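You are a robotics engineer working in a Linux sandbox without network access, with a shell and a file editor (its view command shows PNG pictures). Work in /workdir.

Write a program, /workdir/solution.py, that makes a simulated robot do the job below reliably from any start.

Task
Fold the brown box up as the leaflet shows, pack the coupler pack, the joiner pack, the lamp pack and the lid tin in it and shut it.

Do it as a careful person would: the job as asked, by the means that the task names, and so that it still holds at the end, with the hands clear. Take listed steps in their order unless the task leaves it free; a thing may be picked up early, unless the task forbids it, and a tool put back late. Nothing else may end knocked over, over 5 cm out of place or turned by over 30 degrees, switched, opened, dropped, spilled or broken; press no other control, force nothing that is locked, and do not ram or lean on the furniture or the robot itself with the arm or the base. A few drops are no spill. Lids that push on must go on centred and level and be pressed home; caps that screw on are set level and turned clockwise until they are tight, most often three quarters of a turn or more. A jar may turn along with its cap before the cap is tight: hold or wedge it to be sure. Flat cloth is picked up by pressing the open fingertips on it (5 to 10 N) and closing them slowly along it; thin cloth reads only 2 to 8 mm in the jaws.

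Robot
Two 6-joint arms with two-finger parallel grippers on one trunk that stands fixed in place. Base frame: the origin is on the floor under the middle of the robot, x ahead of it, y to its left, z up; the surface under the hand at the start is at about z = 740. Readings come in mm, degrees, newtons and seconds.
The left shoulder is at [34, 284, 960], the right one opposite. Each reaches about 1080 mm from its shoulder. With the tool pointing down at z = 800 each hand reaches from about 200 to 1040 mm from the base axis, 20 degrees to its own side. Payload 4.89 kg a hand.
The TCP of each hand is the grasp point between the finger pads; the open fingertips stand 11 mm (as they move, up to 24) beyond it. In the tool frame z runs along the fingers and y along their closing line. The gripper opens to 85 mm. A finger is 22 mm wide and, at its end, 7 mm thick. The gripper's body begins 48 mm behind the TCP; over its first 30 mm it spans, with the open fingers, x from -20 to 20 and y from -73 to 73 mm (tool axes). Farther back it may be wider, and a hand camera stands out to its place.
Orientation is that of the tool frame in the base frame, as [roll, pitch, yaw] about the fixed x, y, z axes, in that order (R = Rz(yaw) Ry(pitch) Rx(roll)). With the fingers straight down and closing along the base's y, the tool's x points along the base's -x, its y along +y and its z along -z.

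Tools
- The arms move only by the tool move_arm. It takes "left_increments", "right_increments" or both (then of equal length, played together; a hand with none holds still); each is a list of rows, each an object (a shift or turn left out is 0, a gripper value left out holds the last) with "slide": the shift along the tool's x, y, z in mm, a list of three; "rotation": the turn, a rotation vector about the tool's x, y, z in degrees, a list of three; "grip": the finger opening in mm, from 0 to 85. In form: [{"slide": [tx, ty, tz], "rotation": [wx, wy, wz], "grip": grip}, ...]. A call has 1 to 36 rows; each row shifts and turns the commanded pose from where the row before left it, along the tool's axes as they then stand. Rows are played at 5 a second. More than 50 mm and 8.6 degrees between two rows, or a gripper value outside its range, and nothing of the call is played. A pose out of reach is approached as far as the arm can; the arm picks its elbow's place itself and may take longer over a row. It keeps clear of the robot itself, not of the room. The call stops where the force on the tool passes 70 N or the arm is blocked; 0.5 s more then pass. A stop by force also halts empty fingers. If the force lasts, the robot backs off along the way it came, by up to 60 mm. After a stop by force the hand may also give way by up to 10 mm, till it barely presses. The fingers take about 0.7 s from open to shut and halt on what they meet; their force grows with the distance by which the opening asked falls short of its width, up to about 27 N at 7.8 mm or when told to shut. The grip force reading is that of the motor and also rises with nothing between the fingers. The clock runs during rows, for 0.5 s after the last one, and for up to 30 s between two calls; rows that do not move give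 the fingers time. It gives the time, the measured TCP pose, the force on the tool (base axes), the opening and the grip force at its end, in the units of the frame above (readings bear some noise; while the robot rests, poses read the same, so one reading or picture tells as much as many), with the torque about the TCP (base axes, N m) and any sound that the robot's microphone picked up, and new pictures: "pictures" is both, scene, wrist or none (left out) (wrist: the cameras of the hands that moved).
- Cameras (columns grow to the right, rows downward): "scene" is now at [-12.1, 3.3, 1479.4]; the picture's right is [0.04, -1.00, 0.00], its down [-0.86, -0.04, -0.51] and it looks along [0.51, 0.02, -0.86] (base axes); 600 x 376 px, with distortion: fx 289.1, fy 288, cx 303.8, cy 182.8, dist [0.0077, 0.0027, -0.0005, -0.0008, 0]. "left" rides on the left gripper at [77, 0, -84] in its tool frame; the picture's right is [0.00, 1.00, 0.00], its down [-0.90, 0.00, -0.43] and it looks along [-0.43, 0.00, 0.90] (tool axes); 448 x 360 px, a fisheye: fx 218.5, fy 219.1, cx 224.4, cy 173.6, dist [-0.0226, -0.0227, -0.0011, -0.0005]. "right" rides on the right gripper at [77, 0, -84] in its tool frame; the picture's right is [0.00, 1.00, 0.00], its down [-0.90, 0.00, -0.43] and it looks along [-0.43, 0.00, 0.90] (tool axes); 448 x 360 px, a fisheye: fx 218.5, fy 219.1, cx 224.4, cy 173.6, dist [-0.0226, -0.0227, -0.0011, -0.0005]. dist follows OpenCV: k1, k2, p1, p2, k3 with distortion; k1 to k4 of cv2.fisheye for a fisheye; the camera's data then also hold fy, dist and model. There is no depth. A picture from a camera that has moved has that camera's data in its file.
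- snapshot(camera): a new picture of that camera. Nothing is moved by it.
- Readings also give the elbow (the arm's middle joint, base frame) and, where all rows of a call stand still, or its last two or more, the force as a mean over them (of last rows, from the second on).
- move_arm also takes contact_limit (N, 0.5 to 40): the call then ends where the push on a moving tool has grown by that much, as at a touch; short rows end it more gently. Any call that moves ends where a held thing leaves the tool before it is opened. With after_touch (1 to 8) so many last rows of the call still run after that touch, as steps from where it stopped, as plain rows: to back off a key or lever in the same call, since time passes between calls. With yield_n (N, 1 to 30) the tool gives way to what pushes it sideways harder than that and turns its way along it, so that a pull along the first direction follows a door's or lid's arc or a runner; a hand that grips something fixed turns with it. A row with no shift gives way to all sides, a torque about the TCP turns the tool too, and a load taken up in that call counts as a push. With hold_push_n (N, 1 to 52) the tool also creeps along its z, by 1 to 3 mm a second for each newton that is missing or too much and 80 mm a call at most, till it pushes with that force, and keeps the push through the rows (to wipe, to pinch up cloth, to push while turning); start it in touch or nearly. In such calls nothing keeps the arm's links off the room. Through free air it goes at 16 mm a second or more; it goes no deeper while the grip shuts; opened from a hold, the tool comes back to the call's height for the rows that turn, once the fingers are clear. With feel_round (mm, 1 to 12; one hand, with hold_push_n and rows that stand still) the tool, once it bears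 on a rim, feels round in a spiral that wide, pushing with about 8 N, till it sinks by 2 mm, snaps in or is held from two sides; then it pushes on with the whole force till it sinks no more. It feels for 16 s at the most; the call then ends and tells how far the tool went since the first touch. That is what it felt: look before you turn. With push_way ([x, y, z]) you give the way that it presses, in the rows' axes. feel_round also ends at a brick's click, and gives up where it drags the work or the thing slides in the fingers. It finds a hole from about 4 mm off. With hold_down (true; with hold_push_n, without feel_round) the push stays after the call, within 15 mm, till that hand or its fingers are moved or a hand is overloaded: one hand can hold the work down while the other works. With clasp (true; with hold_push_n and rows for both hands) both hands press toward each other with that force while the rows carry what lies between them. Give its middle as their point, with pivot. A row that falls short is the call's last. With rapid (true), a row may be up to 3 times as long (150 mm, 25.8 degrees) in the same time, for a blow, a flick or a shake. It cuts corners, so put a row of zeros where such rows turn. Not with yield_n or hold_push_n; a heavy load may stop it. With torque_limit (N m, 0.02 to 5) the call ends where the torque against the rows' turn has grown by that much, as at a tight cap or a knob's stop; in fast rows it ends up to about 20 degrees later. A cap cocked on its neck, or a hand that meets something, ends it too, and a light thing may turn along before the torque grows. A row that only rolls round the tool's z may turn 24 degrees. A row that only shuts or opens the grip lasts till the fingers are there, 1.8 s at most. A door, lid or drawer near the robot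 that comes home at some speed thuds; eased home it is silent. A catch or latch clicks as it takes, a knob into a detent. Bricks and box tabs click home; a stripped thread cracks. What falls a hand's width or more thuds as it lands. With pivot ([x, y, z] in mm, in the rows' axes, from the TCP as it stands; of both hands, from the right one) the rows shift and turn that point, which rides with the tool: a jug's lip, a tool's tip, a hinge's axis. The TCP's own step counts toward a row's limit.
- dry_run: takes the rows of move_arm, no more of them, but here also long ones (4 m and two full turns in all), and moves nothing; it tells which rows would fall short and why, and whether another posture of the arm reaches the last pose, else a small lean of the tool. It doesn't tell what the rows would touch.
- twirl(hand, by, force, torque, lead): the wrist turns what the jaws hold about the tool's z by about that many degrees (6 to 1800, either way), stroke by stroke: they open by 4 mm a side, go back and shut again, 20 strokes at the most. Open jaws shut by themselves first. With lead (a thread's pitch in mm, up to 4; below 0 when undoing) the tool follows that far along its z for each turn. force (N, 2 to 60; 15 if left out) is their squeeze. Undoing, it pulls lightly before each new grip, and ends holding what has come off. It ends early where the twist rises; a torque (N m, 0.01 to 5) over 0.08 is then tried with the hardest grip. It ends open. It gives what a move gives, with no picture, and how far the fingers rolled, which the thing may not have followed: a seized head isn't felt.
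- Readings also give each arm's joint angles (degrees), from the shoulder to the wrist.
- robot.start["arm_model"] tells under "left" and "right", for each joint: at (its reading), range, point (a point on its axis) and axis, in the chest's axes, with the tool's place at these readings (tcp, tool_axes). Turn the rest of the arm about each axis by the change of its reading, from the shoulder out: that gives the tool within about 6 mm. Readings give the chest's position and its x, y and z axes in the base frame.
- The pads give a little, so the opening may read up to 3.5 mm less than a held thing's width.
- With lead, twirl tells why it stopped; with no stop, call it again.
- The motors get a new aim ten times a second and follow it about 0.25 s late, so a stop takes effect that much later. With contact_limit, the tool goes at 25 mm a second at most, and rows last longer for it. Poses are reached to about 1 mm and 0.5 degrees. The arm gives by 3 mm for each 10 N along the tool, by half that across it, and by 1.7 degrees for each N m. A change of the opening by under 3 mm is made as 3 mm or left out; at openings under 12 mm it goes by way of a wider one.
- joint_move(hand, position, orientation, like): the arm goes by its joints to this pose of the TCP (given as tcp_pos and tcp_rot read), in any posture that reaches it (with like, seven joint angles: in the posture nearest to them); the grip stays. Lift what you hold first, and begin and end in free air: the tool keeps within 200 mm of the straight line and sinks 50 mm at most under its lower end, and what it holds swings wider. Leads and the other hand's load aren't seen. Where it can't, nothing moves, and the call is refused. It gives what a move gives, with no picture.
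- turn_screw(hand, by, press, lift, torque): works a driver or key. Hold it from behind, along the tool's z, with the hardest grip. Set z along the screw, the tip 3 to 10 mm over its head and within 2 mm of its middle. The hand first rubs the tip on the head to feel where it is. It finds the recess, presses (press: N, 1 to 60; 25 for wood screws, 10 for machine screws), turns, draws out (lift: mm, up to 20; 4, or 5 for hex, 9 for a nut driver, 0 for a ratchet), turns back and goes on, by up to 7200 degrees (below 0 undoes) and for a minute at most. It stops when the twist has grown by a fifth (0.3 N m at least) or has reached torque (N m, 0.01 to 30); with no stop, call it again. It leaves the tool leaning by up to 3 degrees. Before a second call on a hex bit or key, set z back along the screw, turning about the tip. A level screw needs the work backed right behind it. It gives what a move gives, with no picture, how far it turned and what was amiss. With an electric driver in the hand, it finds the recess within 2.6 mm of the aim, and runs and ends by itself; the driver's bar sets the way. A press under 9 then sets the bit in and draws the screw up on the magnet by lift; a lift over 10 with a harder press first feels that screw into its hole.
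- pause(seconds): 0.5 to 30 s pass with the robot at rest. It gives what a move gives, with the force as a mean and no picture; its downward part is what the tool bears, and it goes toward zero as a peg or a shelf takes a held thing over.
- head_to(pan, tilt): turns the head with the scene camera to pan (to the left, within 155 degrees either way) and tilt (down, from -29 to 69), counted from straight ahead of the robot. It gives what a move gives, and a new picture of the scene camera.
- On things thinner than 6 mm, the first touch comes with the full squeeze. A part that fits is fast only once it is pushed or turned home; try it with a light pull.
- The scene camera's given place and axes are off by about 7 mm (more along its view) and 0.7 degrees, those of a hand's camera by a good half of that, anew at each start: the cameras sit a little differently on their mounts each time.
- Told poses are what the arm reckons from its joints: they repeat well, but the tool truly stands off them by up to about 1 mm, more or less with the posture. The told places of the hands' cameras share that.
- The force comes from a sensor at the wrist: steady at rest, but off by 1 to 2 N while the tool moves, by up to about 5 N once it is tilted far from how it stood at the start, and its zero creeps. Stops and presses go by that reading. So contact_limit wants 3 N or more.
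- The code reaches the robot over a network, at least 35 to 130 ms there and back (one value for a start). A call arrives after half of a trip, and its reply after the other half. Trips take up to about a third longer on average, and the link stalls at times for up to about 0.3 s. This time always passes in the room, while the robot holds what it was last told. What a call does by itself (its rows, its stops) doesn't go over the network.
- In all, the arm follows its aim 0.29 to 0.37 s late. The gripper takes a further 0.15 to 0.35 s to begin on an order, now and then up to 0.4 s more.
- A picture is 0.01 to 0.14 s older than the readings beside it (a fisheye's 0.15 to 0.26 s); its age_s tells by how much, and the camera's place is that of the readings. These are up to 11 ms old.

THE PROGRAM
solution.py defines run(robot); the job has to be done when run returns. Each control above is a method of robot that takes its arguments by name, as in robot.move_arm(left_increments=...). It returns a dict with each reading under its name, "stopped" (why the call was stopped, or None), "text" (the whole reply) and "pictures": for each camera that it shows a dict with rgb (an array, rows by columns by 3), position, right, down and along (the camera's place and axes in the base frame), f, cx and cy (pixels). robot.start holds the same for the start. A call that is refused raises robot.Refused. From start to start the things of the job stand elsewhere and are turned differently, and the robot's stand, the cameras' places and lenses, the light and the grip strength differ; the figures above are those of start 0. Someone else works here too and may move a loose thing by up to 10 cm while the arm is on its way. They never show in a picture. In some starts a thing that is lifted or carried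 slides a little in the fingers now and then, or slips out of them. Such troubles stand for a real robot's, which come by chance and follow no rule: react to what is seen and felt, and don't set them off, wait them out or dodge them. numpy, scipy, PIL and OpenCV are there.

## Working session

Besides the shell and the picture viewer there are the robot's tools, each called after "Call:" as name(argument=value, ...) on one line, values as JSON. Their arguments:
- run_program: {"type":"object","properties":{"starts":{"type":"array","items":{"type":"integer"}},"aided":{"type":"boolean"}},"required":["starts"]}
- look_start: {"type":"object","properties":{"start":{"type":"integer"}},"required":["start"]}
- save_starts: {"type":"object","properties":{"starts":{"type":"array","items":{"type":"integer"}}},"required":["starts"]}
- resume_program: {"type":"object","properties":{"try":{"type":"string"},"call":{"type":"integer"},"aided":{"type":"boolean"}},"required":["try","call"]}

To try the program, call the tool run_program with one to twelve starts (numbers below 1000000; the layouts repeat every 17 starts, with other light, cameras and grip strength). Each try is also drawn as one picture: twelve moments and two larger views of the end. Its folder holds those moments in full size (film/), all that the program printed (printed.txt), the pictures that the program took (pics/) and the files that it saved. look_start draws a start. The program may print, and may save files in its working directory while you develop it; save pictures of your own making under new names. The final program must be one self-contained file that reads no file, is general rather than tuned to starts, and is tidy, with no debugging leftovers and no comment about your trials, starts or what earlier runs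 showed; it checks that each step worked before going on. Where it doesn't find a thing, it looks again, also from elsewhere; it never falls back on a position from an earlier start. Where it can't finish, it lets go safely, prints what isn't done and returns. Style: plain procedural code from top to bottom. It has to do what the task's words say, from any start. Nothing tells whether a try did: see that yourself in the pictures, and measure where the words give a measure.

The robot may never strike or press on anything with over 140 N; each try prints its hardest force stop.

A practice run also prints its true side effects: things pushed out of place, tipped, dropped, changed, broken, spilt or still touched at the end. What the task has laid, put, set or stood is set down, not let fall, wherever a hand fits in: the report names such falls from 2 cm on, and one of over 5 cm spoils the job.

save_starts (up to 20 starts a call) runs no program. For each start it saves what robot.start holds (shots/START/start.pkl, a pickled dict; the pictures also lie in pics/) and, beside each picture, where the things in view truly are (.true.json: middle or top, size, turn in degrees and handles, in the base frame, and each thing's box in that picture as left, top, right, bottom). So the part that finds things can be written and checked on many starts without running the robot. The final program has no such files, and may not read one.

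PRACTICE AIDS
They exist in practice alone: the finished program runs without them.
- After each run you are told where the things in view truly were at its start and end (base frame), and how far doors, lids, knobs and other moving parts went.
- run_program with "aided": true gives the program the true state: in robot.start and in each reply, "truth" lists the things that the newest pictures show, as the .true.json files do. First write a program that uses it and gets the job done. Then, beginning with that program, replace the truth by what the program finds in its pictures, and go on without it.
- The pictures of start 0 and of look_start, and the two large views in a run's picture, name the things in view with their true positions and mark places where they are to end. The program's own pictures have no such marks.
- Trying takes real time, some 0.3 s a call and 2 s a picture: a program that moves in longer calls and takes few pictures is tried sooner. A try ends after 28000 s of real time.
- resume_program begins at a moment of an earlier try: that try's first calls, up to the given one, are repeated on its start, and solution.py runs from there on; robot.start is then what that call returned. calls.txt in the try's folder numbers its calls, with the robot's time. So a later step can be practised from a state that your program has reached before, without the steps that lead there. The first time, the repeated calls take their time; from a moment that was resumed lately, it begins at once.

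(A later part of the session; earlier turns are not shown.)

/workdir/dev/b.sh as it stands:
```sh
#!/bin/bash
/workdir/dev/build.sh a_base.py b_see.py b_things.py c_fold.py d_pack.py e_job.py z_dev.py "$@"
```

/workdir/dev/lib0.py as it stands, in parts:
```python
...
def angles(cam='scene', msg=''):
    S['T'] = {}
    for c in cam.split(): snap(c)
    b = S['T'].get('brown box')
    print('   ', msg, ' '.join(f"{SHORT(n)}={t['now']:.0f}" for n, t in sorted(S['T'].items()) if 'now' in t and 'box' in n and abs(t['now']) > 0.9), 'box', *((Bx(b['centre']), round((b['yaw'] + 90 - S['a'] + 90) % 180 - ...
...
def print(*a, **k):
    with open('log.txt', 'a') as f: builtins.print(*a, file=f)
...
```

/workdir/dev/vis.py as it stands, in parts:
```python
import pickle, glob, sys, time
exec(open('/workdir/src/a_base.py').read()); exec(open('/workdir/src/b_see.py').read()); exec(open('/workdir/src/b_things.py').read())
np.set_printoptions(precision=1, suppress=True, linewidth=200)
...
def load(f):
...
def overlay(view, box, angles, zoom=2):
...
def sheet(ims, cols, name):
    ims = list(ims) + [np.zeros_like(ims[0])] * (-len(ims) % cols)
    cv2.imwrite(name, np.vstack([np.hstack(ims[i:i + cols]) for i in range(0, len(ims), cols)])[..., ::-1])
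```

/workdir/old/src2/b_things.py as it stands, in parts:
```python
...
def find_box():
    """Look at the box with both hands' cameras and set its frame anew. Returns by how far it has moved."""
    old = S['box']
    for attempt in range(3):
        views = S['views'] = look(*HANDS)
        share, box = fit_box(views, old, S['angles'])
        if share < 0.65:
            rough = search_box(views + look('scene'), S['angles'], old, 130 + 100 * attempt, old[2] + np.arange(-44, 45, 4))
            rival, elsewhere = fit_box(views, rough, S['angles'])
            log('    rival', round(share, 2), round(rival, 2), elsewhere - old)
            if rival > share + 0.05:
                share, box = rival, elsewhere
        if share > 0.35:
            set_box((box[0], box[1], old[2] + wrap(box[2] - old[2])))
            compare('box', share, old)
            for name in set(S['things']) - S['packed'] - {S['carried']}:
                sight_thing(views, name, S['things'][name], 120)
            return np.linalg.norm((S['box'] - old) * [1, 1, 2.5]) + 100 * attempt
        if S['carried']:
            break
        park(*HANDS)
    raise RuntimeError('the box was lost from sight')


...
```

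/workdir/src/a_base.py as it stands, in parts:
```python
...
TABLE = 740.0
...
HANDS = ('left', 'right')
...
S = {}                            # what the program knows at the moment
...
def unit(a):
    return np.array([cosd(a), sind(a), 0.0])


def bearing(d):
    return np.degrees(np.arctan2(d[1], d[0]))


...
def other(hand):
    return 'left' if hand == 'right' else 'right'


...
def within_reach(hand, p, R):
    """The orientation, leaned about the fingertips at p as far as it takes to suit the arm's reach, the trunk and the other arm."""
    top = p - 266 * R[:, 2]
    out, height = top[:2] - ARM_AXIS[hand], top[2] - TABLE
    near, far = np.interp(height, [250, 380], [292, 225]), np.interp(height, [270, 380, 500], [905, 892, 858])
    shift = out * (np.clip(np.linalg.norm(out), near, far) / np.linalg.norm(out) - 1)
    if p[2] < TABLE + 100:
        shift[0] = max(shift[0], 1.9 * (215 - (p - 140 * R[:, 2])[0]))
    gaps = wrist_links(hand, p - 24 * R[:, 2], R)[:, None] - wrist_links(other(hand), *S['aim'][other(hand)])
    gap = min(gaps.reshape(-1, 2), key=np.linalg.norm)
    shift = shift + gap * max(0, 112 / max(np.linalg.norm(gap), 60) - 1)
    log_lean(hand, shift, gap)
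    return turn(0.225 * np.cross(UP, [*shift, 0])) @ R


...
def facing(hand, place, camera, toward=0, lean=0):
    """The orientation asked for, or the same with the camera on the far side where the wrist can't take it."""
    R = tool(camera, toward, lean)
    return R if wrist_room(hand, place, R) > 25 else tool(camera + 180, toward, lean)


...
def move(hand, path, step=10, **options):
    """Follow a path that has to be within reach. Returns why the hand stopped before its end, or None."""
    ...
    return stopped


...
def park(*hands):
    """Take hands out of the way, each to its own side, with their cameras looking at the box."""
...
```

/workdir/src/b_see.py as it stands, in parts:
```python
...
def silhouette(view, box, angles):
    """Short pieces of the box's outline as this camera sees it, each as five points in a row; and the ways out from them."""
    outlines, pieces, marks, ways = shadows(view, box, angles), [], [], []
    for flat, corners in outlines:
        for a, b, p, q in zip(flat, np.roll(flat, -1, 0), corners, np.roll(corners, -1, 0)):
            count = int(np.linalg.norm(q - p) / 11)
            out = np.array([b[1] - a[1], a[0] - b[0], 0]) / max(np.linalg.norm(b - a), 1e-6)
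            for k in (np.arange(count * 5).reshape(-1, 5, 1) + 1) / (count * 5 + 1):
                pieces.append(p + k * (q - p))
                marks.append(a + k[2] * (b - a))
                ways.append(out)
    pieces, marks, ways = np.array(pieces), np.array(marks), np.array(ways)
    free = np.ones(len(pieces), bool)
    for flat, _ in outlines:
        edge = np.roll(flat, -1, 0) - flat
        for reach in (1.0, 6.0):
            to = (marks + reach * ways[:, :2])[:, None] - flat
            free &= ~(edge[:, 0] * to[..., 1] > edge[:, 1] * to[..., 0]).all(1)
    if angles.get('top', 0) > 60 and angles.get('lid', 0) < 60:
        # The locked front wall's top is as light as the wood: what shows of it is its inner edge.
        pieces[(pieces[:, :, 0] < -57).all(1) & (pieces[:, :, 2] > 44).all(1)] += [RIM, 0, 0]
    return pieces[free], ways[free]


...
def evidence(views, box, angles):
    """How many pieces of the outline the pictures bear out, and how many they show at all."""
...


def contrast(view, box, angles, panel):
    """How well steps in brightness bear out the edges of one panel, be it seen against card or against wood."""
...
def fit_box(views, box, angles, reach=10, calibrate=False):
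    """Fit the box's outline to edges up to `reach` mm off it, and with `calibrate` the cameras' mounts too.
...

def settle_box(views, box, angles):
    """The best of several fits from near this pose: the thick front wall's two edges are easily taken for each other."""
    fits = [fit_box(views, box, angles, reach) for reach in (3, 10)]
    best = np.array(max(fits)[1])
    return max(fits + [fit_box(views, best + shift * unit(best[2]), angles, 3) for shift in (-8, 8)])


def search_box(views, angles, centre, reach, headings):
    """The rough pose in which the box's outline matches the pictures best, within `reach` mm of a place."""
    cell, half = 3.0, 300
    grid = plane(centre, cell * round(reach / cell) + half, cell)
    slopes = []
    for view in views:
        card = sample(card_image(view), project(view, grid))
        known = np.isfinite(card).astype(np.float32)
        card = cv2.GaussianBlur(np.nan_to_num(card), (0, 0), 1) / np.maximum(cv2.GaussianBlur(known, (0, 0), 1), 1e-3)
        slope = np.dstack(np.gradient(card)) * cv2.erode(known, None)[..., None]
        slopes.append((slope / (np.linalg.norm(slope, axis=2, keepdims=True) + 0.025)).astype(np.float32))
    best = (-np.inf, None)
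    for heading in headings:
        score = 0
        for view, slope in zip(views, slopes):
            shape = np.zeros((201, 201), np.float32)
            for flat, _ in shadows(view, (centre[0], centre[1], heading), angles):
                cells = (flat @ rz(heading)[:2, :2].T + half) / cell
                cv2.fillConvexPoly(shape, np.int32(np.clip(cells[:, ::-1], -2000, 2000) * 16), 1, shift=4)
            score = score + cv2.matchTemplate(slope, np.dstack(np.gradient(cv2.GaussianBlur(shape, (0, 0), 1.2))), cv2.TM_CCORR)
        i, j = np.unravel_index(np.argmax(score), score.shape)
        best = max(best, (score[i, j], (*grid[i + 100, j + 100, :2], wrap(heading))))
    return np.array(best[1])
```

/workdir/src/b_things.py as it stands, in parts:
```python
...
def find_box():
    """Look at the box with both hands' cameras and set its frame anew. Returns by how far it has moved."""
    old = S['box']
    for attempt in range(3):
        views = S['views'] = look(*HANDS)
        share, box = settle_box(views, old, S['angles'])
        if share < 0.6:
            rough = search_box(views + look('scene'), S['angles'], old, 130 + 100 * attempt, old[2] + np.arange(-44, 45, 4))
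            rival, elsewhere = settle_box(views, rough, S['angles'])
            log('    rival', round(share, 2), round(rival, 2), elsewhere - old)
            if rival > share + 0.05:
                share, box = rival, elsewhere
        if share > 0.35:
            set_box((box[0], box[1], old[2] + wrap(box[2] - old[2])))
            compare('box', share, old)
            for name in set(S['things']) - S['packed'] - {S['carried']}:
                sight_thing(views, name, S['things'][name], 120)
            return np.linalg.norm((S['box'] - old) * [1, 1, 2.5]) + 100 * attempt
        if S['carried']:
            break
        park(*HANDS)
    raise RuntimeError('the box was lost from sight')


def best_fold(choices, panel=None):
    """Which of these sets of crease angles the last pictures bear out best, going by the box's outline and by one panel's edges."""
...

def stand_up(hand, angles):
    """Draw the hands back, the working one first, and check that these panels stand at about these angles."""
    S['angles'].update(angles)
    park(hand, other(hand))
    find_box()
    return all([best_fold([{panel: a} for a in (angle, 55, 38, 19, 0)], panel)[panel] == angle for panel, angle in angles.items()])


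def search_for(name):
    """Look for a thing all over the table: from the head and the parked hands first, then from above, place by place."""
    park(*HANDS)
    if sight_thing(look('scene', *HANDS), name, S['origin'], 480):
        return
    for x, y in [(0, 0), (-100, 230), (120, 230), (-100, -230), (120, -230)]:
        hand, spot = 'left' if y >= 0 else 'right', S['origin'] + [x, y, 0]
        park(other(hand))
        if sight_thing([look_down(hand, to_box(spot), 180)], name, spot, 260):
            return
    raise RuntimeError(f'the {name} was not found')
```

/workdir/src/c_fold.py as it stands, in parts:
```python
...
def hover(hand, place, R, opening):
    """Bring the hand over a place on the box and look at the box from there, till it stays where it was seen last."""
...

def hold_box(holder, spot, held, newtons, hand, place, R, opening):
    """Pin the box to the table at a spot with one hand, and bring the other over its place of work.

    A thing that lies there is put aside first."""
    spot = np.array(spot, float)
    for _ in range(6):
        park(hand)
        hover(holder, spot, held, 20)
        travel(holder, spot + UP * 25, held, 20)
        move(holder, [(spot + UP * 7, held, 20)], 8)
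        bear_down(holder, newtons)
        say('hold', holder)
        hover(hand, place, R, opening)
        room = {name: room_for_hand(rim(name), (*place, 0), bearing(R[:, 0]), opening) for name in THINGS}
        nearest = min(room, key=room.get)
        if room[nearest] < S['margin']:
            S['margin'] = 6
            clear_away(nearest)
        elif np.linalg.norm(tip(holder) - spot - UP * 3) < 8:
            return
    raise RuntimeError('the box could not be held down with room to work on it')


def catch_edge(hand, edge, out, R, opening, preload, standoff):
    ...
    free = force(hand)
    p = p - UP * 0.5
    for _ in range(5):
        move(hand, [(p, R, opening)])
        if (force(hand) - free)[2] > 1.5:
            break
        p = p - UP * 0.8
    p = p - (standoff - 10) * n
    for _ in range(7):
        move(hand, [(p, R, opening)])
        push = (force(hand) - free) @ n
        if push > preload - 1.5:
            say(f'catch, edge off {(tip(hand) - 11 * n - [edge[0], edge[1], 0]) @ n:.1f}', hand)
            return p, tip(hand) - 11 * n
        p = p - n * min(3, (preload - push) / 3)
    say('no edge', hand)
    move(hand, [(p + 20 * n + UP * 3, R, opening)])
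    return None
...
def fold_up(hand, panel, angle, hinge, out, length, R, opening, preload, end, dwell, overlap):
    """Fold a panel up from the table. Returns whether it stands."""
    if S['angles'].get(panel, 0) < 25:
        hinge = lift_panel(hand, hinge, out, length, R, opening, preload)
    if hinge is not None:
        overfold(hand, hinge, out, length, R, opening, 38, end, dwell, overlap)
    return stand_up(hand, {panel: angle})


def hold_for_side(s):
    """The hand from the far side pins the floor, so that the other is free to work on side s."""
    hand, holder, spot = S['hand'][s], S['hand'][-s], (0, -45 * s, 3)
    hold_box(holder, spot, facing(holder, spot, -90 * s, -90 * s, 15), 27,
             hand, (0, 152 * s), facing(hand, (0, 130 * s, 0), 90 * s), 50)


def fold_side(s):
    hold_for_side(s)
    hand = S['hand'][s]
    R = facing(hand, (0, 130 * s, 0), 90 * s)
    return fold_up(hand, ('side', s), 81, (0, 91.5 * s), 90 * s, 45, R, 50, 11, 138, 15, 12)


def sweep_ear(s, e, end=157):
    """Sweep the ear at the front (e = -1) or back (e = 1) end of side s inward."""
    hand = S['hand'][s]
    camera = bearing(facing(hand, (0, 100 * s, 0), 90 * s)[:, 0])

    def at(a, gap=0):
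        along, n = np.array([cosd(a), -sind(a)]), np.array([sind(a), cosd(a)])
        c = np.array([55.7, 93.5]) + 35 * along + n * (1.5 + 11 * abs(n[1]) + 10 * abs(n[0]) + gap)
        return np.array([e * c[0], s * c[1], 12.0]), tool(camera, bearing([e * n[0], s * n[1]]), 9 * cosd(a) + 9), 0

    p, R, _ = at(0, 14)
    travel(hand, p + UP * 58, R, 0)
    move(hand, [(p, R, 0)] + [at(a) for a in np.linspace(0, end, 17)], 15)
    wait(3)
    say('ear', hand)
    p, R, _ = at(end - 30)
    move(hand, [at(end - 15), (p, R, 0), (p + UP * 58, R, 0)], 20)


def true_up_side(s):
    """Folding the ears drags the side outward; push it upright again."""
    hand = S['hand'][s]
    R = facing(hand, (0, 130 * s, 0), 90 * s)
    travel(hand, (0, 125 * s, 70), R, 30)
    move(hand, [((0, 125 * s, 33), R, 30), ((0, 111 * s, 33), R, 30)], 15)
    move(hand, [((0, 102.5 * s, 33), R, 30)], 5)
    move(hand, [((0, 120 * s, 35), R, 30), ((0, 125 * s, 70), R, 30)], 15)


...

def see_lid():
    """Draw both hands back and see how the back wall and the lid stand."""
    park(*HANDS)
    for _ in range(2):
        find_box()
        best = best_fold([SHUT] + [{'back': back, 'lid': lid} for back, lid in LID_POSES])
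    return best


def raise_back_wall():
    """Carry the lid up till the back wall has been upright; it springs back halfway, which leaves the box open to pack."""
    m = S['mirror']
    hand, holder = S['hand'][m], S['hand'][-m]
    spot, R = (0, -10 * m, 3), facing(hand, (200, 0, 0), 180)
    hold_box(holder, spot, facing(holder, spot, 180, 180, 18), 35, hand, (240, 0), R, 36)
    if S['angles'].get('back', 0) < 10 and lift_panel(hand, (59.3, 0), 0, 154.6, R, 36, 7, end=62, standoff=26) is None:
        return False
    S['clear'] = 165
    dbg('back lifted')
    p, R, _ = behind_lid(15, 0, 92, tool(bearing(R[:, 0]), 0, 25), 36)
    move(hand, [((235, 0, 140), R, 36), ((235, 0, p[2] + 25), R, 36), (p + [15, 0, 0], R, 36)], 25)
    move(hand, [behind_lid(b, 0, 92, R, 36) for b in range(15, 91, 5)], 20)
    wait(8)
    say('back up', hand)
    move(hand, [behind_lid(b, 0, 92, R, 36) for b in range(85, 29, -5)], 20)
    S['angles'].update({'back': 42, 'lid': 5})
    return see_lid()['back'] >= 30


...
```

```bash
cd /workdir && sed -i 's/\[RIM, 0, 0\]/[8.2, 0, 0]/' src/b_see.py && cat > dev/ov2.py <<'E'
exec(open('/workdir/dev/vis.py').read())
ims = []
for a in sys.argv[2:]:
    d = load(a); t = np.array(fit_box(d['views'], d['true'], d['angles'], 3)[1]); k = eval(sys.argv[1])
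    for v in d['views']:
        print(a, v['camera'], np.array([[np.dot(evidence([v], t, {**d['angles'], k: x}), [1, -.5]), contrast(v, t, {**d['angles'], k: x}, k)] for x in (d['angles'].get(k) or 94, 55, 38, 19, 0)]).T.tolist() and np.array([[np.dot(evidence([v], t, {**d['angles'], k: x}), [1, -.5]), contrast(v, t, {**d['angles'], k: x}, k)] for x in (94, 55, 38, 19, 0)]).T.ravel())
    ims += [overlay(v, t, {**d['angles'], k: 94}) for v in d['views']]
sheet(ims, 2, '/workdir/dev/show.png')
E
python3 dev/ov2.py "('wing',-1)" 055_start29:38 055_start29:40
```

```text
055_start29:38 left [35.6 33.8 35.2 33.4 33.   6.9  6.9  6.9  7.7  3.9]
055_start29:38 right [26.5 22.6 23.5 25.7 25.6  6.   3.   2.9  4.   4.7]
055_start29:40 left [6.8 7.2 5.1 5.2 6.8 3.9 5.2 5.7 2.  3.6]
055_start29:40 right [35.5 27.6 26.  25.8 26.2  6.9  6.8  2.5  1.1  0.9]
```

View /workdir/dev/show.png

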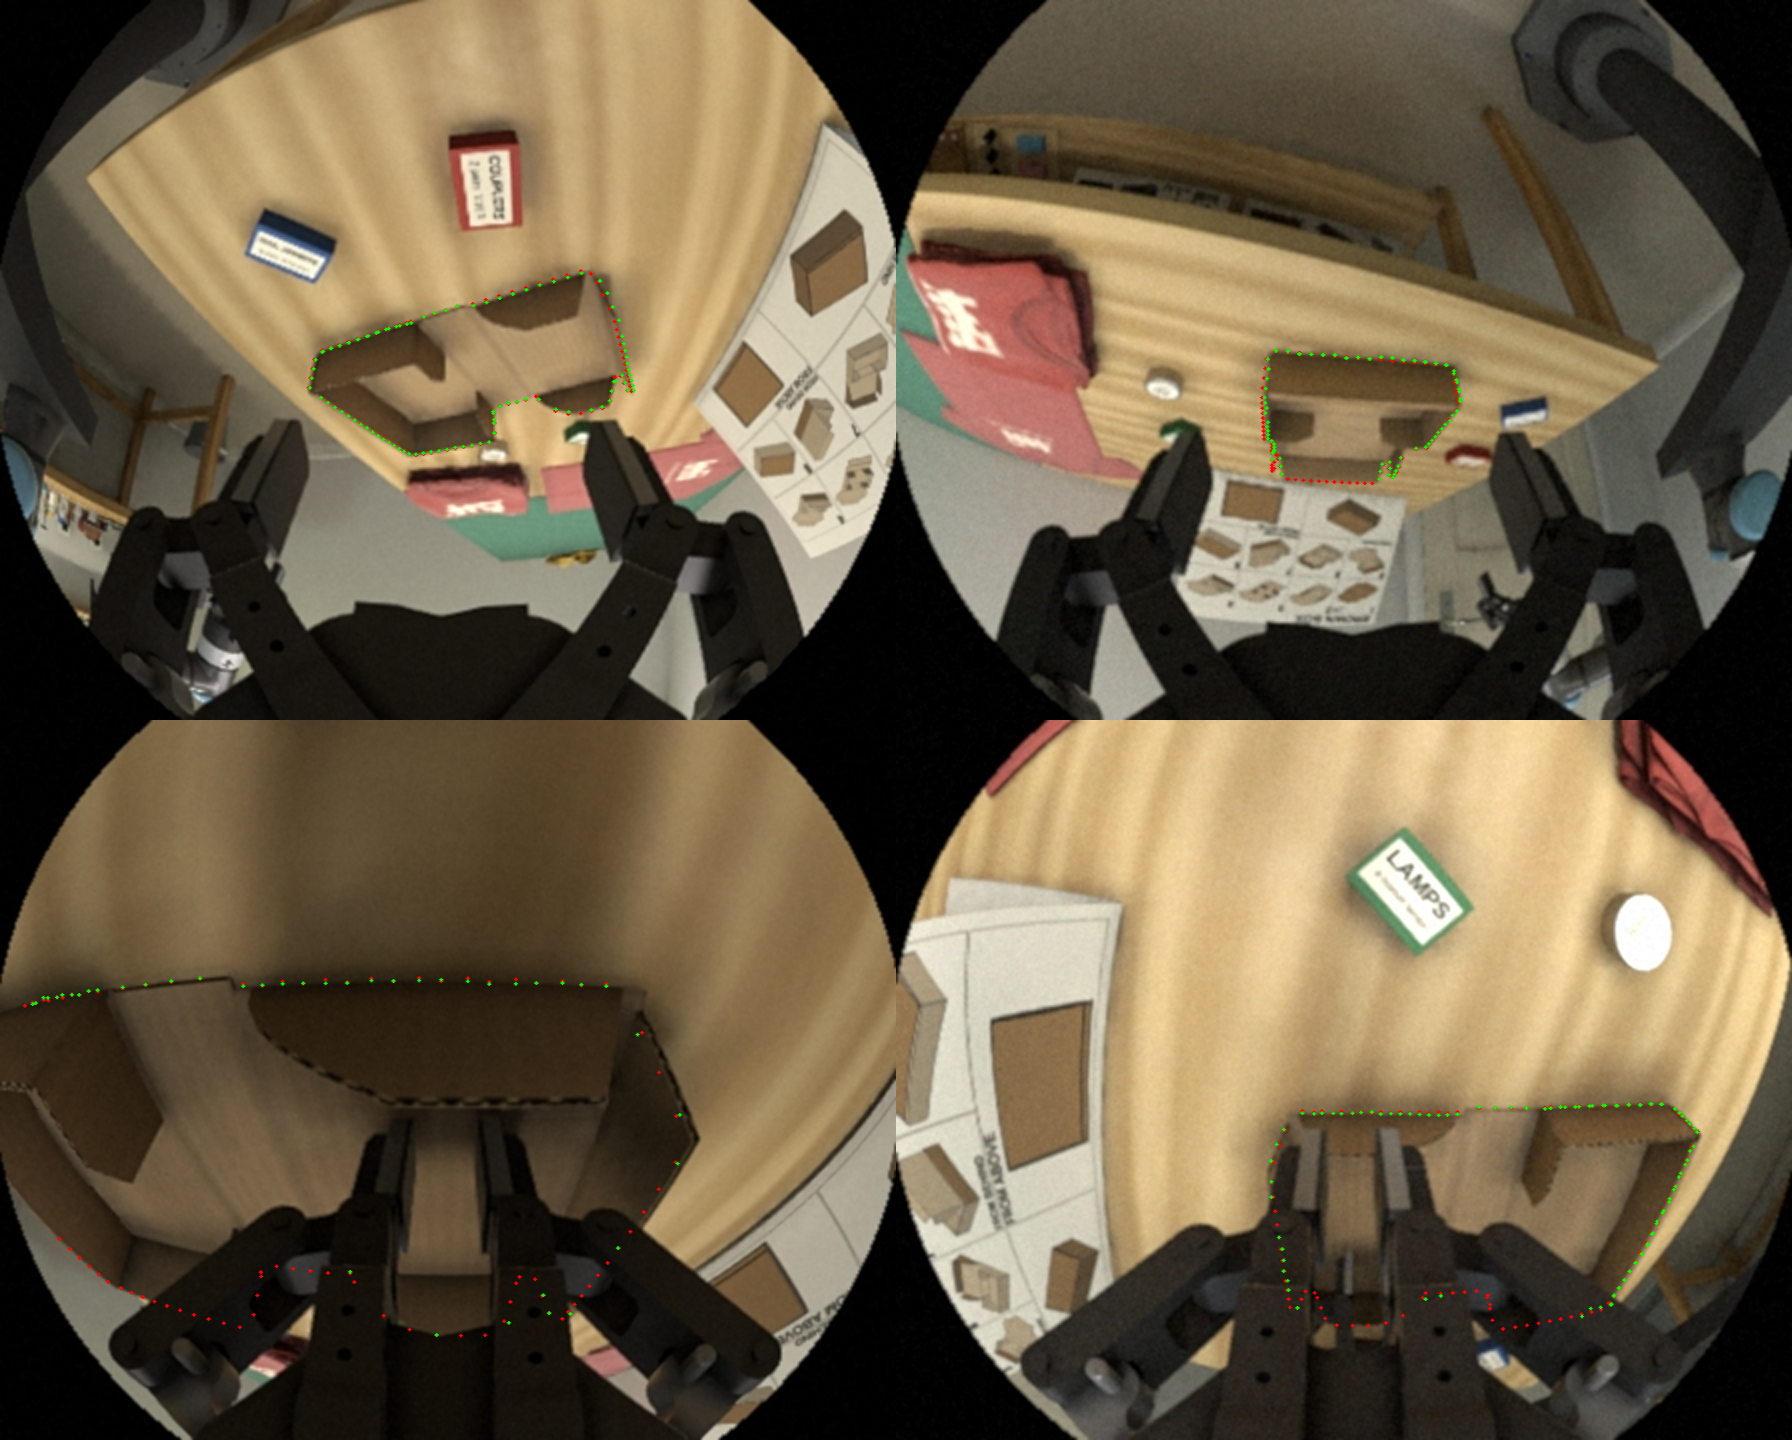

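```bash
cd /workdir && python3 - <<'E'
def sub(f, a, b):
    s = open('src/' + f).read(); assert s.count(a) == 1, (f, a); open('src/' + f, 'w').write(s.replace(a, b))
sub('a_base.py', '''    if p[2] < TABLE + 100:
        shift[0] = max(shift[0], 1.9 * (215 - (p - 140 * R[:, 2])[0]))
''', '''    body, camera = p - 140 * R[:, 2], p + R @ [77, 0, -108]
    for part, least_x, least_z in [(body, 215, 240), (camera, 200, 106)]:
        shift[0] = max(shift[0], 2.6 * min(least_x - part[0], TABLE + least_z - part[2]))
''')
s = open('src/b_see.py').read()
a, b = s.index('def settle_box('), s.index('def search_box(')
open('src/b_see.py', 'w').write(s[:a] + s[b:])
sub('b_things.py', "settle_box(views, old, S['angles'])", "max(fit_box(views, old, S['angles'], reach) for reach in (3, 10))")
sub('b_things.py', "settle_box(views, rough, S['angles'])", "fit_box(views, rough, S['angles'])")
s = open('src/b_things.py').read()
a, b = s.index('def stand_up('), s.index('def search_for(')
open('src/b_things.py', 'w').write(s[:a] + s[b:])
C = 'c_fold.py'
sub(C, "def hold_box(", '''def stand_up(hand, place, R, angles):
    """Let go of the box and check from over a place on it that these panels stand at about these angles."""
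    S['angles'].update(angles)
    park(hand, other(hand))
    hover(hand, place, R, 20)
    return all([best_fold([{panel: a} for a in (angle, 55, 38, 19, 0)], panel)[panel] == angle for panel, angle in angles.items()])


def hold_box(''')
sub(C, '''    if S['angles'].get(panel, 0) < 25:
''', '''    inside = hinge - 30 * unit(out)[:2]
    if S['angles'].get(panel, 0) < 25:
''')
sub(C, "return stand_up(hand, {panel: angle})", "return stand_up(hand, inside, R, {panel: angle})")
sub(C, '''    hold_box(holder, spot, facing(holder, spot, -90 * s, -90 * s, 15), 27,
             hand, (0, 152 * s), facing(hand, (0, 130 * s, 0), 90 * s), 50)


def fold_side(s):
    hold_for_side(s)
    hand = S['hand'][s]
    R = facing(hand, (0, 130 * s, 0), 90 * s)
''', '''    R = facing(hand, (0, 130 * s, 0), 90 * s)
    hold_box(holder, spot, facing(holder, spot, -90 * s, -90 * s, 15), 27, hand, (0, 152 * s), R, 50)
    return hand, R


def fold_side(s):
    hand, R = hold_for_side(s)
''')
sub(C, '''def sweep_ear(s, e, end=157):
    """Sweep the ear at the front (e = -1) or back (e = 1) end of side s inward."""
    hand = S['hand'][s]
    camera = bearing(facing(hand, (0, 100 * s, 0), 90 * s)[:, 0])
''', '''def sweep_ear(hand, camera, s, e, end=157):
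    """Sweep the ear at the front (e = -1) or back (e = 1) end of side s inward."""
''')
sub(C, '''def true_up_side(s):
    """Folding the ears drags the side outward; push it upright again."""
    hand = S['hand'][s]
    R = facing(hand, (0, 130 * s, 0), 90 * s)
''', '''def true_up_side(hand, R, s):
    """Folding the ears drags the side outward; push it upright again."""
''')
sub(C, '''    hold_for_side(s)
    sweep_ear(s, -1)
    sweep_ear(s, 1)
    true_up_side(s)
    return stand_up(S['hand'][s], {''', '''    hand, R = hold_for_side(s)
    for e in (-1, 1):
        sweep_ear(hand, bearing(R[:, 0]), s, e)
    true_up_side(hand, R, s)
    return stand_up(hand, (0, 60 * s), R, {''')
sub(C, '''    for _ in range(7):
        move(hand, [(p, R, opening)])''', '''    for _ in range(7):
        move(hand, [(p, R, opening)], 4)''')
sub(C, "154.6, R, 36, 7, end=62", "154.6, R, 36, 9, end=62")
sub(C, '''def see_lid():
    """Draw both hands back and see how the back wall and the lid stand."""
    park(*HANDS)''', '''def see_lid():
    """Draw both hands back, the one behind the lid first, and see how the back wall and the lid stand."""
    park(S['hand'][S['mirror']], S['hand'][-S['mirror']])''')
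E
dev/b.sh
```

```text
(no output)
```

Call:
run_program(starts=[18,20,22,23,25,26], aided=true)

```text
start 18: the program ran to its end; ended at 766 s after 480 calls; force stops 1, the hardest at 70 N; side effects: none; picture: runs/056_start18/film.png
truly, at the start (base frame, mm): brown box middle [463.0, -20.0, 741.0], turned 118.0 degrees; coupler pack middle [286.0, 218.0, 749.0], turned 138.0 degrees; brown box inside top [462.0, -20.0, 743.0], turned 118.0 degrees; joiner pack middle [288.0, 105.0, 749.0], turned -80.0 degrees; lamp pack middle [556.0, -216.0, 749.0], turned -88.0 degrees; lid tin middle [251.0, -219.0, 749.0], turned -34.0 degrees; brown box left side middle [518.0, -120.0, 741.0], turned to 0.0 degrees (shut 90.0, open 0.0); brown box left back ear middle [446.0, -158.0, 741.0], turned to 0.0 degrees (shut 90.0, open 0.0); brown box left front ear middle [592.0, -80.0, 741.0], turned to -0.0 degrees (shut 90.0, open 0.0); brown box right front ear middle [483.0, 121.0, 741.0], turned to -0.0 degrees (shut 90.0, open 0.0); brown box left lid wing middle [371.0, -187.0, 741.0], turned to 0.0 degrees (shut 90.0, open 0.0); brown box inner wall middle [580.0, 44.0, 741.0], turned to 0.0 degrees (shut 90.0, open 0.0); brown box wall top middle [558.0, 32.0, 741.0], turned to -0.0 degrees (shut 90.0, open 0.0); brown box right side middle [409.0, 81.0, 741.0], turned to 0.0 degrees (shut 90.0, open 0.0); brown box front wall middle [535.0, 19.0, 741.0], turned to -0.0 degrees (shut 90.0, open 0.0); folded red t-shirt middle [340.0, -437.0, 771.0], turned 1.0 degrees
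truly, at the end (base frame, mm): brown box middle [481.0, -27.0, 741.0], turned 119.0 degrees; coupler pack middle [286.0, 218.0, 749.0], turned 138.0 degrees; brown box inside top [480.0, -28.0, 743.0], turned 119.0 degrees; joiner pack middle [288.0, 105.0, 749.0], turned -80.0 degrees; lamp pack middle [556.0, -216.0, 749.0], turned -88.0 degrees; lid tin middle [251.0, -219.0, 749.0], turned -34.0 degrees; brown box lid flap middle [310.0, -124.0, 817.0], turned to 79.8 degrees (shut 90.0, open 0.0); brown box wall top middle [530.0, 0.0, 787.0], turned to 77.1 degrees (shut 90.0, open 0.0); brown box inner wall middle [527.0, -1.0, 766.0], turned to 101.7 degrees (shut 90.0, open 0.0); brown box front wall middle [533.0, 2.0, 764.0], turned to 89.5 degrees (shut 90.0, open 0.0); brown box lid middle [349.0, -102.0, 778.0], turned to 4.3 degrees (shut 90.0, open 0.0); brown box right side middle [436.0, 53.0, 764.0], turned to 88.5 degrees (shut 90.0, open 0.0); brown box right back ear middle [399.0, 3.0, 765.0], turned to 87.5 degrees (shut 90.0, open 0.0); brown box left lid wing middle [395.0, -174.0, 794.0], turned to 95.0 degrees (shut 90.0, open 0.0); brown box right lid wing middle [311.0, -25.0, 794.0], turned to 94.7 degrees (shut 90.0, open 0.0); brown box left back ear middle [465.0, -113.0, 765.0], turned to 88.9 degrees (shut 90.0, open 0.0)
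truly, parts that move: brown box left side turns from 90 (shut) to 0 (open) degrees: 0 at the start, 0 to 135.9 on the way, 88.5 at the end; brown box left back ear turns from 90 (shut) to 0 (open) degrees: 0 at the start, -2.9 to 156.5 on the way, 88.9 at the end; brown box left front ear turns from 90 (shut) to 0 (open) degrees: -0 at the start, -3 to 155.5 on the way, 89.6 at the end; brown box right front ear turns from 90 (shut) to 0 (open) degrees: -0 at the start, -3.3 to 153.1 on the way, 89.6 at the end; brown box left lid wing turns from 90 (shut) to 0 (open) degrees: 0 at the start, 0 to 165.9 on the way, 95 at the end; brown box inner wall turns from 90 (shut) to 0 (open) degrees: 0 at the start, 0 to 144.7 on the way, 101.7 at the end; brown box wall top turns from 90 (shut) to 0 (open) degrees: -0 at the start, -0 to 79.9 on the way, 77.1 at the end; brown box right side turns from 90 (shut) to 0 (open) degrees: 0 at the start, 0 to 136 on the way, 88.5 at the end
Trouble while trying to raise the back wall: the right arm could not follow its path
Trouble while trying to raise the back wall: the right arm could not follow its path
Trouble while trying to raise the back wall: the right arm could not follow its path
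Not done: raise the back wall; pack the things; shut the lid

start 20: the program ran to its end; ended at 897 s after 509 calls; force stops 0; side effects: none; picture: runs/056_start20/film.png
truly, at the start (base frame, mm): brown box middle [464.0, -111.0, 741.0], turned -92.0 degrees; coupler pack middle [397.0, 133.0, 749.0], turned 31.0 degrees; brown box inside top [465.0, -111.0, 743.0], turned -92.0 degrees; joiner pack middle [591.0, 88.0, 749.0], turned -120.0 degrees; lamp pack middle [437.0, -316.0, 749.0], turned 30.0 degrees; lid tin middle [353.0, -331.0, 749.0], turned -14.0 degrees; brown box left lid wing middle [627.0, -12.0, 741.0], turned to 0.0 degrees (shut 90.0, open 0.0); brown box left back ear middle [548.0, 1.0, 741.0], turned to 0.0 degrees (shut 90.0, open 0.0); brown box left side middle [467.0, 4.0, 741.0], turned to 0.0 degrees (shut 90.0, open 0.0); folded red t-shirt middle [440.0, -537.0, 771.0], turned 1.0 degrees; brown box lid middle [622.0, -115.0, 741.0], turned to -0.0 degrees (shut 90.0, open 0.0); brown box lid flap middle [694.0, -117.0, 741.0], turned to 0.0 degrees (shut 90.0, open 0.0); folded red t-shirt middle [447.0, -528.0, 750.0], turned -1.0 degrees; brown box back wall middle [545.0, -113.0, 741.0], turned to -0.0 degrees (shut 90.0, open 0.0); brown box right back ear middle [542.0, -227.0, 741.0], turned to 0.0 degrees (shut 90.0, open 0.0); brown box right lid wing middle [622.0, -218.0, 741.0], turned to 0.0 degrees (shut 90.0, open 0.0)
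truly, at the end (base frame, mm): folded red t-shirt middle [440.0, -537.0, 771.0], turned 1.0 degrees; folded red t-shirt middle [447.0, -528.0, 750.0], turned -1.0 degrees; brown box left side middle [473.0, -20.0, 764.0], turned to 89.7 degrees (shut 90.0, open 0.0); brown box right side middle [466.0, -203.0, 764.0], turned to 89.7 degrees (shut 90.0, open 0.0); brown box wall top middle [414.0, -109.0, 787.0], turned to 76.1 degrees (shut 90.0, open 0.0); brown box lid middle [477.0, -112.0, 786.0], turned to 93.4 degrees (shut 90.0, open 0.0); brown box lid flap middle [422.0, -110.0, 767.0], turned to 86.2 degrees (shut 90.0, open 0.0); brown box inner wall middle [418.0, -110.0, 766.0], turned to 102.7 degrees (shut 90.0, open 0.0); brown box front wall middle [410.0, -109.0, 764.0], turned to 89.5 degrees (shut 90.0, open 0.0); brown box back wall middle [530.0, -114.0, 764.0], turned to 87.2 degrees (shut 90.0, open 0.0)
truly, parts that move: brown box left lid wing turns from 90 (shut) to 0 (open) degrees: 0 at the start, 0 to 165 on the way, 94.4 at the end; brown box left back ear turns from 90 (shut) to 0 (open) degrees: 0 at the start, -2.8 to 154.7 on the way, 88.4 at the end; brown box left side turns from 90 (shut) to 0 (open) degrees: 0 at the start, 0 to 135.8 on the way, 89.7 at the end; brown box lid turns from 90 (shut) to 0 (open) degrees: -0 at the start, -0.2 to 94.8 on the way, 93.4 at the end; brown box lid flap turns from 90 (shut) to 0 (open) degrees: 0 at the start, 0 to 134.9 on the way, 86.2 at the end; brown box back wall turns from 90 (shut) to 0 (open) degrees: -0 at the start, -0.2 to 90.6 on the way, 87.2 at the end; brown box right back ear turns from 90 (shut) to 0 (open) degrees: 0 at the start, -3.7 to 154.7 on the way, 89.4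 at the end; brown box right lid wing turns from 90 (shut) to 0 (open) degrees: 0 at the start, 0 to 167.1 on the way, 95.6 at the end
The box is folded, packed and shut.

start 22: the program ran to its end; ended at 854 s after 518 calls; force stops 0; side effects: none; picture: runs/056_start22/film.png
truly, at the start (base frame, mm): brown box middle [393.0, -2.0, 741.0], turned -85.0 degrees; coupler pack middle [357.0, 201.0, 749.0], turned 136.0 degrees; brown box inside top [395.0, -2.0, 743.0], turned -85.0 degrees; joiner pack middle [483.0, 210.0, 749.0], turned 92.0 degrees; lamp pack middle [462.0, -188.0, 749.0], turned 21.0 degrees; lid tin middle [265.0, -228.0, 749.0], turned -75.0 degrees; brown box right back ear middle [483.0, -110.0, 741.0], turned to 0.0 degrees (shut 90.0, open 0.0); brown box right lid wing middle [562.0, -93.0, 741.0], turned to 0.0 degrees (shut 90.0, open 0.0); brown box right side middle [403.0, -116.0, 741.0], turned to 0.0 degrees (shut 90.0, open 0.0); folded red t-shirt middle [340.0, -437.0, 771.0], turned 1.0 degrees; box leaflet middle [771.0, 74.0, 873.0], turned -87.0 degrees; folded red t-shirt middle [347.0, -428.0, 750.0], turned -1.0 degrees; brown box left lid wing middle [546.0, 113.0, 741.0], turned to 0.0 degrees (shut 90.0, open 0.0); brown box right front ear middle [318.0, -123.0, 741.0], turned to -0.0 degrees (shut 90.0, open 0.0); brown box lid middle [551.0, 10.0, 741.0], turned to -0.0 degrees (shut 90.0, open 0.0); brown box back wall middle [475.0, 4.0, 741.0], turned to -0.0 degrees (shut 90.0, open 0.0)
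truly, at the end (base frame, mm): brown box inside top [399.0, -4.0, 743.0], turned -86.0 degrees; folded red t-shirt middle [340.0, -437.0, 771.0], turned 1.0 degrees; folded red t-shirt middle [347.0, -428.0, 750.0], turned -1.0 degrees; brown box left side middle [391.0, 87.0, 764.0], turned to 89.8 degrees (shut 90.0, open 0.0); brown box right side middle [404.0, -95.0, 764.0], turned to 89.8 degrees (shut 90.0, open 0.0); brown box lid middle [404.0, -4.0, 785.0], turned to 93.8 degrees (shut 90.0, open 0.0); brown box wall top middle [342.0, -8.0, 787.0], turned to 76.3 degrees (shut 90.0, open 0.0); brown box lid flap middle [350.0, -7.0, 766.0], turned to 85.9 degrees (shut 90.0, open 0.0); brown box inner wall middle [345.0, -8.0, 766.0], turned to 102.5 degrees (shut 90.0, open 0.0); brown box back wall middle [457.0, 0.0, 764.0], turned to 87.3 degrees (shut 90.0, open 0.0); brown box front wall middle [338.0, -8.0, 764.0], turned to 89.5 degrees (shut 90.0, open 0.0); box leaflet middle [771.0, 74.0, 873.0], turned -87.0 degrees
truly, parts that move: brown box right back ear turns from 90 (shut) to 0 (open) degrees: 0 at the start, -2.8 to 153.9 on the way, 89.4 at the end; brown box right lid wing turns from 90 (shut) to 0 (open) degrees: 0 at the start, 0 to 166.1 on the way, 94.8 at the end; brown box right side turns from 90 (shut) to 0 (open) degrees: 0 at the start, 0 to 135.8 on the way, 89.8 at the end; brown box left lid wing turns from 90 (shut) to 0 (open) degrees: 0 at the start, 0 to 164.8 on the way, 94.2 at the end; brown box right front ear turns from 90 (shut) to 0 (open) degrees: -0 at the start, -2.8 to 153.4 on the way, 89.6 at the end; brown box lid turns from 90 (shut) to 0 (open) degrees: -0 at the start, -0.2 to 95.4 on the way, 93.8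 at the end; brown box back wall turns from 90 (shut) to 0 (open) degrees: -0 at the start, -0.2 to 90.6 on the way, 87.3 at the end; brown box front wall turns from 90 (shut) to 0 (open) degrees: -0 at the start, -0.1 to 90.7 on the way, 89.5 at the end
The box is folded, packed and shut.

start 23: the program ran to its end; ended at 887 s after 514 calls; force stops 0; side effects: none; picture: runs/056_start23/film.png
truly, at the start (base frame, mm): brown box middle [373.0, 15.0, 741.0], turned -82.0 degrees; coupler pack middle [275.0, 220.0, 749.0], turned 107.0 degrees; brown box inside top [374.0, 15.0, 743.0], turned -82.0 degrees; joiner pack middle [404.0, 230.0, 749.0], turned -24.0 degrees; lamp pack middle [445.0, -226.0, 749.0], turned 45.0 degrees; lid tin middle [339.0, -219.0, 749.0], turned 46.0 degrees; box leaflet middle [781.0, 36.0, 873.0], turned -100.0 degrees; brown box left lid wing middle [518.0, 139.0, 741.0], turned to 0.0 degrees (shut 90.0, open 0.0); brown box lid flap middle [601.0, 46.0, 741.0], turned to 0.0 degrees (shut 90.0, open 0.0); brown box left back ear middle [438.0, 138.0, 741.0], turned to 0.0 degrees (shut 90.0, open 0.0); brown box lid middle [529.0, 36.0, 741.0], turned to -0.0 degrees (shut 90.0, open 0.0); brown box right lid wing middle [546.0, -66.0, 741.0], turned to 0.0 degrees (shut 90.0, open 0.0); brown box right back ear middle [468.0, -87.0, 741.0], turned to 0.0 degrees (shut 90.0, open 0.0); door lever middle [1022.0, 511.0, 1021.0], turned to -0.0 degrees (shut 0.0, open 40.0); folded red t-shirt middle [340.0, -437.0, 771.0], turned 1.0 degrees; brown box right side middle [388.0, -98.0, 741.0], turned to 0.0 degrees (shut 90.0, open 0.0)
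truly, at the end (base frame, mm): folded red t-shirt middle [340.0, -437.0, 771.0], turned 1.0 degrees; brown box right side middle [388.0, -77.0, 764.0], turned to 89.7 degrees (shut 90.0, open 0.0); folded red t-shirt middle [347.0, -428.0, 750.0], turned -1.0 degrees; brown box left side middle [363.0, 105.0, 764.0], turned to 89.7 degrees (shut 90.0, open 0.0); brown box lid middle [383.0, 15.0, 786.0], turned to 93.5 degrees (shut 90.0, open 0.0); brown box wall top middle [320.0, 7.0, 787.0], turned to 78.9 degrees (shut 90.0, open 0.0); brown box back wall middle [435.0, 22.0, 764.0], turned to 87.3 degrees (shut 90.0, open 0.0); brown box lid flap middle [328.0, 8.0, 767.0], turned to 86.1 degrees (shut 90.0, open 0.0); brown box inner wall middle [324.0, 7.0, 766.0], turned to 100.0 degrees (shut 90.0, open 0.0); brown box front wall middle [317.0, 6.0, 764.0], turned to 89.5 degrees (shut 90.0, open 0.0)
truly, parts that move: brown box left lid wing turns from 90 (shut) to 0 (open) degrees: 0 at the start, 0 to 165.3 on the way, 94.5 at the end; brown box lid flap turns from 90 (shut) to 0 (open) degrees: 0 at the start, -0.1 to 135.6 on the way, 86.1 at the end; brown box left back ear turns from 90 (shut) to 0 (open) degrees: 0 at the start, -3.7 to 154.6 on the way, 89.4 at the end; brown box lid turns from 90 (shut) to 0 (open) degrees: -0 at the start, -0.1 to 94.9 on the way, 93.5 at the end; brown box right lid wing turns from 90 (shut) to 0 (open) degrees: 0 at the start, 0 to 166.4 on the way, 95.3 at the end; brown box right back ear turns from 90 (shut) to 0 (open) degrees: 0 at the start, -2.9 to 154.2 on the way, 87.7 at the end; door lever turns from 0 (shut) to 40 (open) degrees: -0 at the start, -0 to -0 on the way, -0 at the end; brown box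 right side turns from 90 (shut) to 0 (open) degrees: 0 at the start, 0 to 135.8 on the way, 89.7 at the end
The box is folded, packed and shut.

start 25: the program ran to its end; ended at 869 s after 513 calls; force stops 0; side effects: none; picture: runs/056_start25/film.png
truly, at the start (base frame, mm): brown box middle [454.0, -80.0, 741.0], turned -103.0 degrees; coupler pack middle [350.0, 120.0, 749.0], turned -113.0 degrees; brown box inside top [455.0, -81.0, 743.0], turned -103.0 degrees; joiner pack middle [466.0, 138.0, 749.0], turned -170.0 degrees; lamp pack middle [443.0, -296.0, 749.0], turned -169.0 degrees; lid tin middle [358.0, -246.0, 749.0], turned 76.0 degrees; brown box left side middle [480.0, 31.0, 741.0], turned to 0.0 degrees (shut 90.0, open 0.0); brown box left back ear middle [559.0, 12.0, 741.0], turned to 0.0 degrees (shut 90.0, open 0.0); brown box right lid wing middle [587.0, -217.0, 741.0], turned to 0.0 degrees (shut 90.0, open 0.0); brown box left front ear middle [397.0, 50.0, 741.0], turned to -0.0 degrees (shut 90.0, open 0.0); brown box right back ear middle [507.0, -209.0, 741.0], turned to 0.0 degrees (shut 90.0, open 0.0); brown box left lid wing middle [634.0, -16.0, 741.0], turned to 0.0 degrees (shut 90.0, open 0.0); brown box lid flap middle [678.0, -132.0, 741.0], turned to 0.0 degrees (shut 90.0, open 0.0); brown box lid middle [608.0, -116.0, 741.0], turned to -0.0 degrees (shut 90.0, open 0.0); brown box right side middle [428.0, -191.0, 741.0], turned to 0.0 degrees (shut 90.0, open 0.0); brown box back wall middle [533.0, -99.0, 741.0], turned to -0.0 degrees (shut 90.0, open 0.0)
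truly, at the end (base frame, mm): folded red t-shirt middle [390.0, -537.0, 771.0], turned 1.0 degrees; brown box right side middle [441.0, -170.0, 764.0], turned to 89.7 degrees (shut 90.0, open 0.0); brown box left side middle [482.0, 8.0, 764.0], turned to 89.7 degrees (shut 90.0, open 0.0); folded red t-shirt middle [397.0, -527.0, 750.0], turned -1.0 degrees; brown box wall top middle [407.0, -68.0, 787.0], turned to 76.2 degrees (shut 90.0, open 0.0); brown box lid flap middle [415.0, -70.0, 767.0], turned to 86.1 degrees (shut 90.0, open 0.0); brown box inner wall middle [411.0, -69.0, 766.0], turned to 102.6 degrees (shut 90.0, open 0.0); brown box front wall middle [404.0, -68.0, 764.0], turned to 89.5 degrees (shut 90.0, open 0.0); brown box lid middle [468.0, -83.0, 786.0], turned to 93.5 degrees (shut 90.0, open 0.0); brown box back wall middle [520.0, -95.0, 764.0], turned to 87.2 degrees (shut 90.0, open 0.0)
truly, parts that move: brown box left side turns from 90 (shut) to 0 (open) degrees: 0 at the start, 0 to 136.2 on the way, 89.7 at the end; brown box left back ear turns from 90 (shut) to 0 (open) degrees: 0 at the start, -3.6 to 155 on the way, 88.2 at the end; brown box right lid wing turns from 90 (shut) to 0 (open) degrees: 0 at the start, 0 to 163.9 on the way, 93.9 at the end; brown box left front ear turns from 90 (shut) to 0 (open) degrees: -0 at the start, -3.6 to 155.1 on the way, 89.6 at the end; brown box right back ear turns from 90 (shut) to 0 (open) degrees: 0 at the start, -3.2 to 154 on the way, 89.4 at the end; brown box left lid wing turns from 90 (shut) to 0 (open) degrees: 0 at the start, 0 to 163.5 on the way, 93.6 at the end; brown box lid flap turns from 90 (shut) to 0 (open) degrees: 0 at the start, 0 to 133.8 on the way, 86.1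 at the end; brown box lid turns from 90 (shut) to 0 (open) degrees: -0 at the start, -0.1 to 94.5 on the way, 93.5 at the end
The box is folded, packed and shut.

start 26: the program ran to its end; ended at 882 s after 515 calls; force stops 0; side effects: none; picture: runs/056_start26/film.png
truly, at the start (base frame, mm): brown box middle [493.0, 78.0, 741.0], turned -58.0 degrees; coupler pack middle [516.0, 302.0, 749.0], turned 99.0 degrees; brown box inside top [495.0, 79.0, 743.0], turned -58.0 degrees; joiner pack middle [447.0, 384.0, 749.0], turned -31.0 degrees; lamp pack middle [595.0, -121.0, 749.0], turned 53.0 degrees; lid tin middle [376.0, -123.0, 749.0], turned 47.0 degrees; brown box left lid wing middle [575.0, 251.0, 741.0], turned to 0.0 degrees (shut 90.0, open 0.0); brown box right side middle [554.0, -19.0, 741.0], turned to 0.0 degrees (shut 90.0, open 0.0); brown box left back ear middle [502.0, 217.0, 741.0], turned to 0.0 degrees (shut 90.0, open 0.0); brown box right front ear middle [482.0, -64.0, 741.0], turned to -0.0 degrees (shut 90.0, open 0.0); brown box lid flap middle [688.0, 200.0, 741.0], turned to 0.0 degrees (shut 90.0, open 0.0); brown box right back ear middle [622.0, 24.0, 741.0], turned to 0.0 degrees (shut 90.0, open 0.0); brown box lid middle [627.0, 162.0, 741.0], turned to -0.0 degrees (shut 90.0, open 0.0); brown box front wall middle [424.0, 34.0, 741.0], turned to -0.0 degrees (shut 90.0, open 0.0); brown box wall top middle [402.0, 21.0, 741.0], turned to -0.0 degrees (shut 90.0, open 0.0); brown box inner wall middle [380.0, 7.0, 741.0], turned to -0.0 degrees (shut 90.0, open 0.0)
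truly, at the end (base frame, mm): folded red t-shirt middle [440.0, -337.0, 771.0], turned 1.0 degrees; folded red t-shirt middle [447.0, -327.0, 750.0], turned -1.0 degrees; brown box left side middle [446.0, 152.0, 764.0], turned to 89.6 degrees (shut 90.0, open 0.0); brown box right side middle [548.0, 0.0, 764.0], turned to 89.6 degrees (shut 90.0, open 0.0); brown box wall top middle [450.0, 45.0, 787.0], turned to 78.4 degrees (shut 90.0, open 0.0); brown box front wall middle [448.0, 43.0, 764.0], turned to 89.5 degrees (shut 90.0, open 0.0); brown box inner wall middle [453.0, 47.0, 766.0], turned to 100.5 degrees (shut 90.0, open 0.0); brown box lid flap middle [457.0, 49.0, 768.0], turned to 86.6 degrees (shut 90.0, open 0.0); brown box back wall middle [547.0, 110.0, 764.0], turned to 87.2 degrees (shut 90.0, open 0.0); brown box lid middle [503.0, 80.0, 786.0], turned to 92.9 degrees (shut 90.0, open 0.0)
truly, parts that move: brown box left lid wing turns from 90 (shut) to 0 (open) degrees: 0 at the start, 0 to 167.2 on the way, 95.8 at the end; brown box right side turns from 90 (shut) to 0 (open) degrees: 0 at the start, 0 to 135.4 on the way, 89.6 at the end; brown box left back ear turns from 90 (shut) to 0 (open) degrees: 0 at the start, -4 to 155.7 on the way, 89.4 at the end; brown box right front ear turns from 90 (shut) to 0 (open) degrees: -0 at the start, -2.1 to 152.9 on the way, 89.6 at the end; brown box lid flap turns from 90 (shut) to 0 (open) degrees: 0 at the start, -0.1 to 137.3 on the way, 86.6 at the end; brown box right back ear turns from 90 (shut) to 0 (open) degrees: 0 at the start, -2.1 to 153.6 on the way, 87.9 at the end; brown box lid turns from 90 (shut) to 0 (open) degrees: -0 at the start, -0.2 to 93.8 on the way, 92.9 at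 the end; brown box front wall turns from 90 (shut) to 0 (open) degrees: -0 at the start, -0.1 to 90.7 on the way, 89.5 at the end
The box is folded, packed and shut.
```

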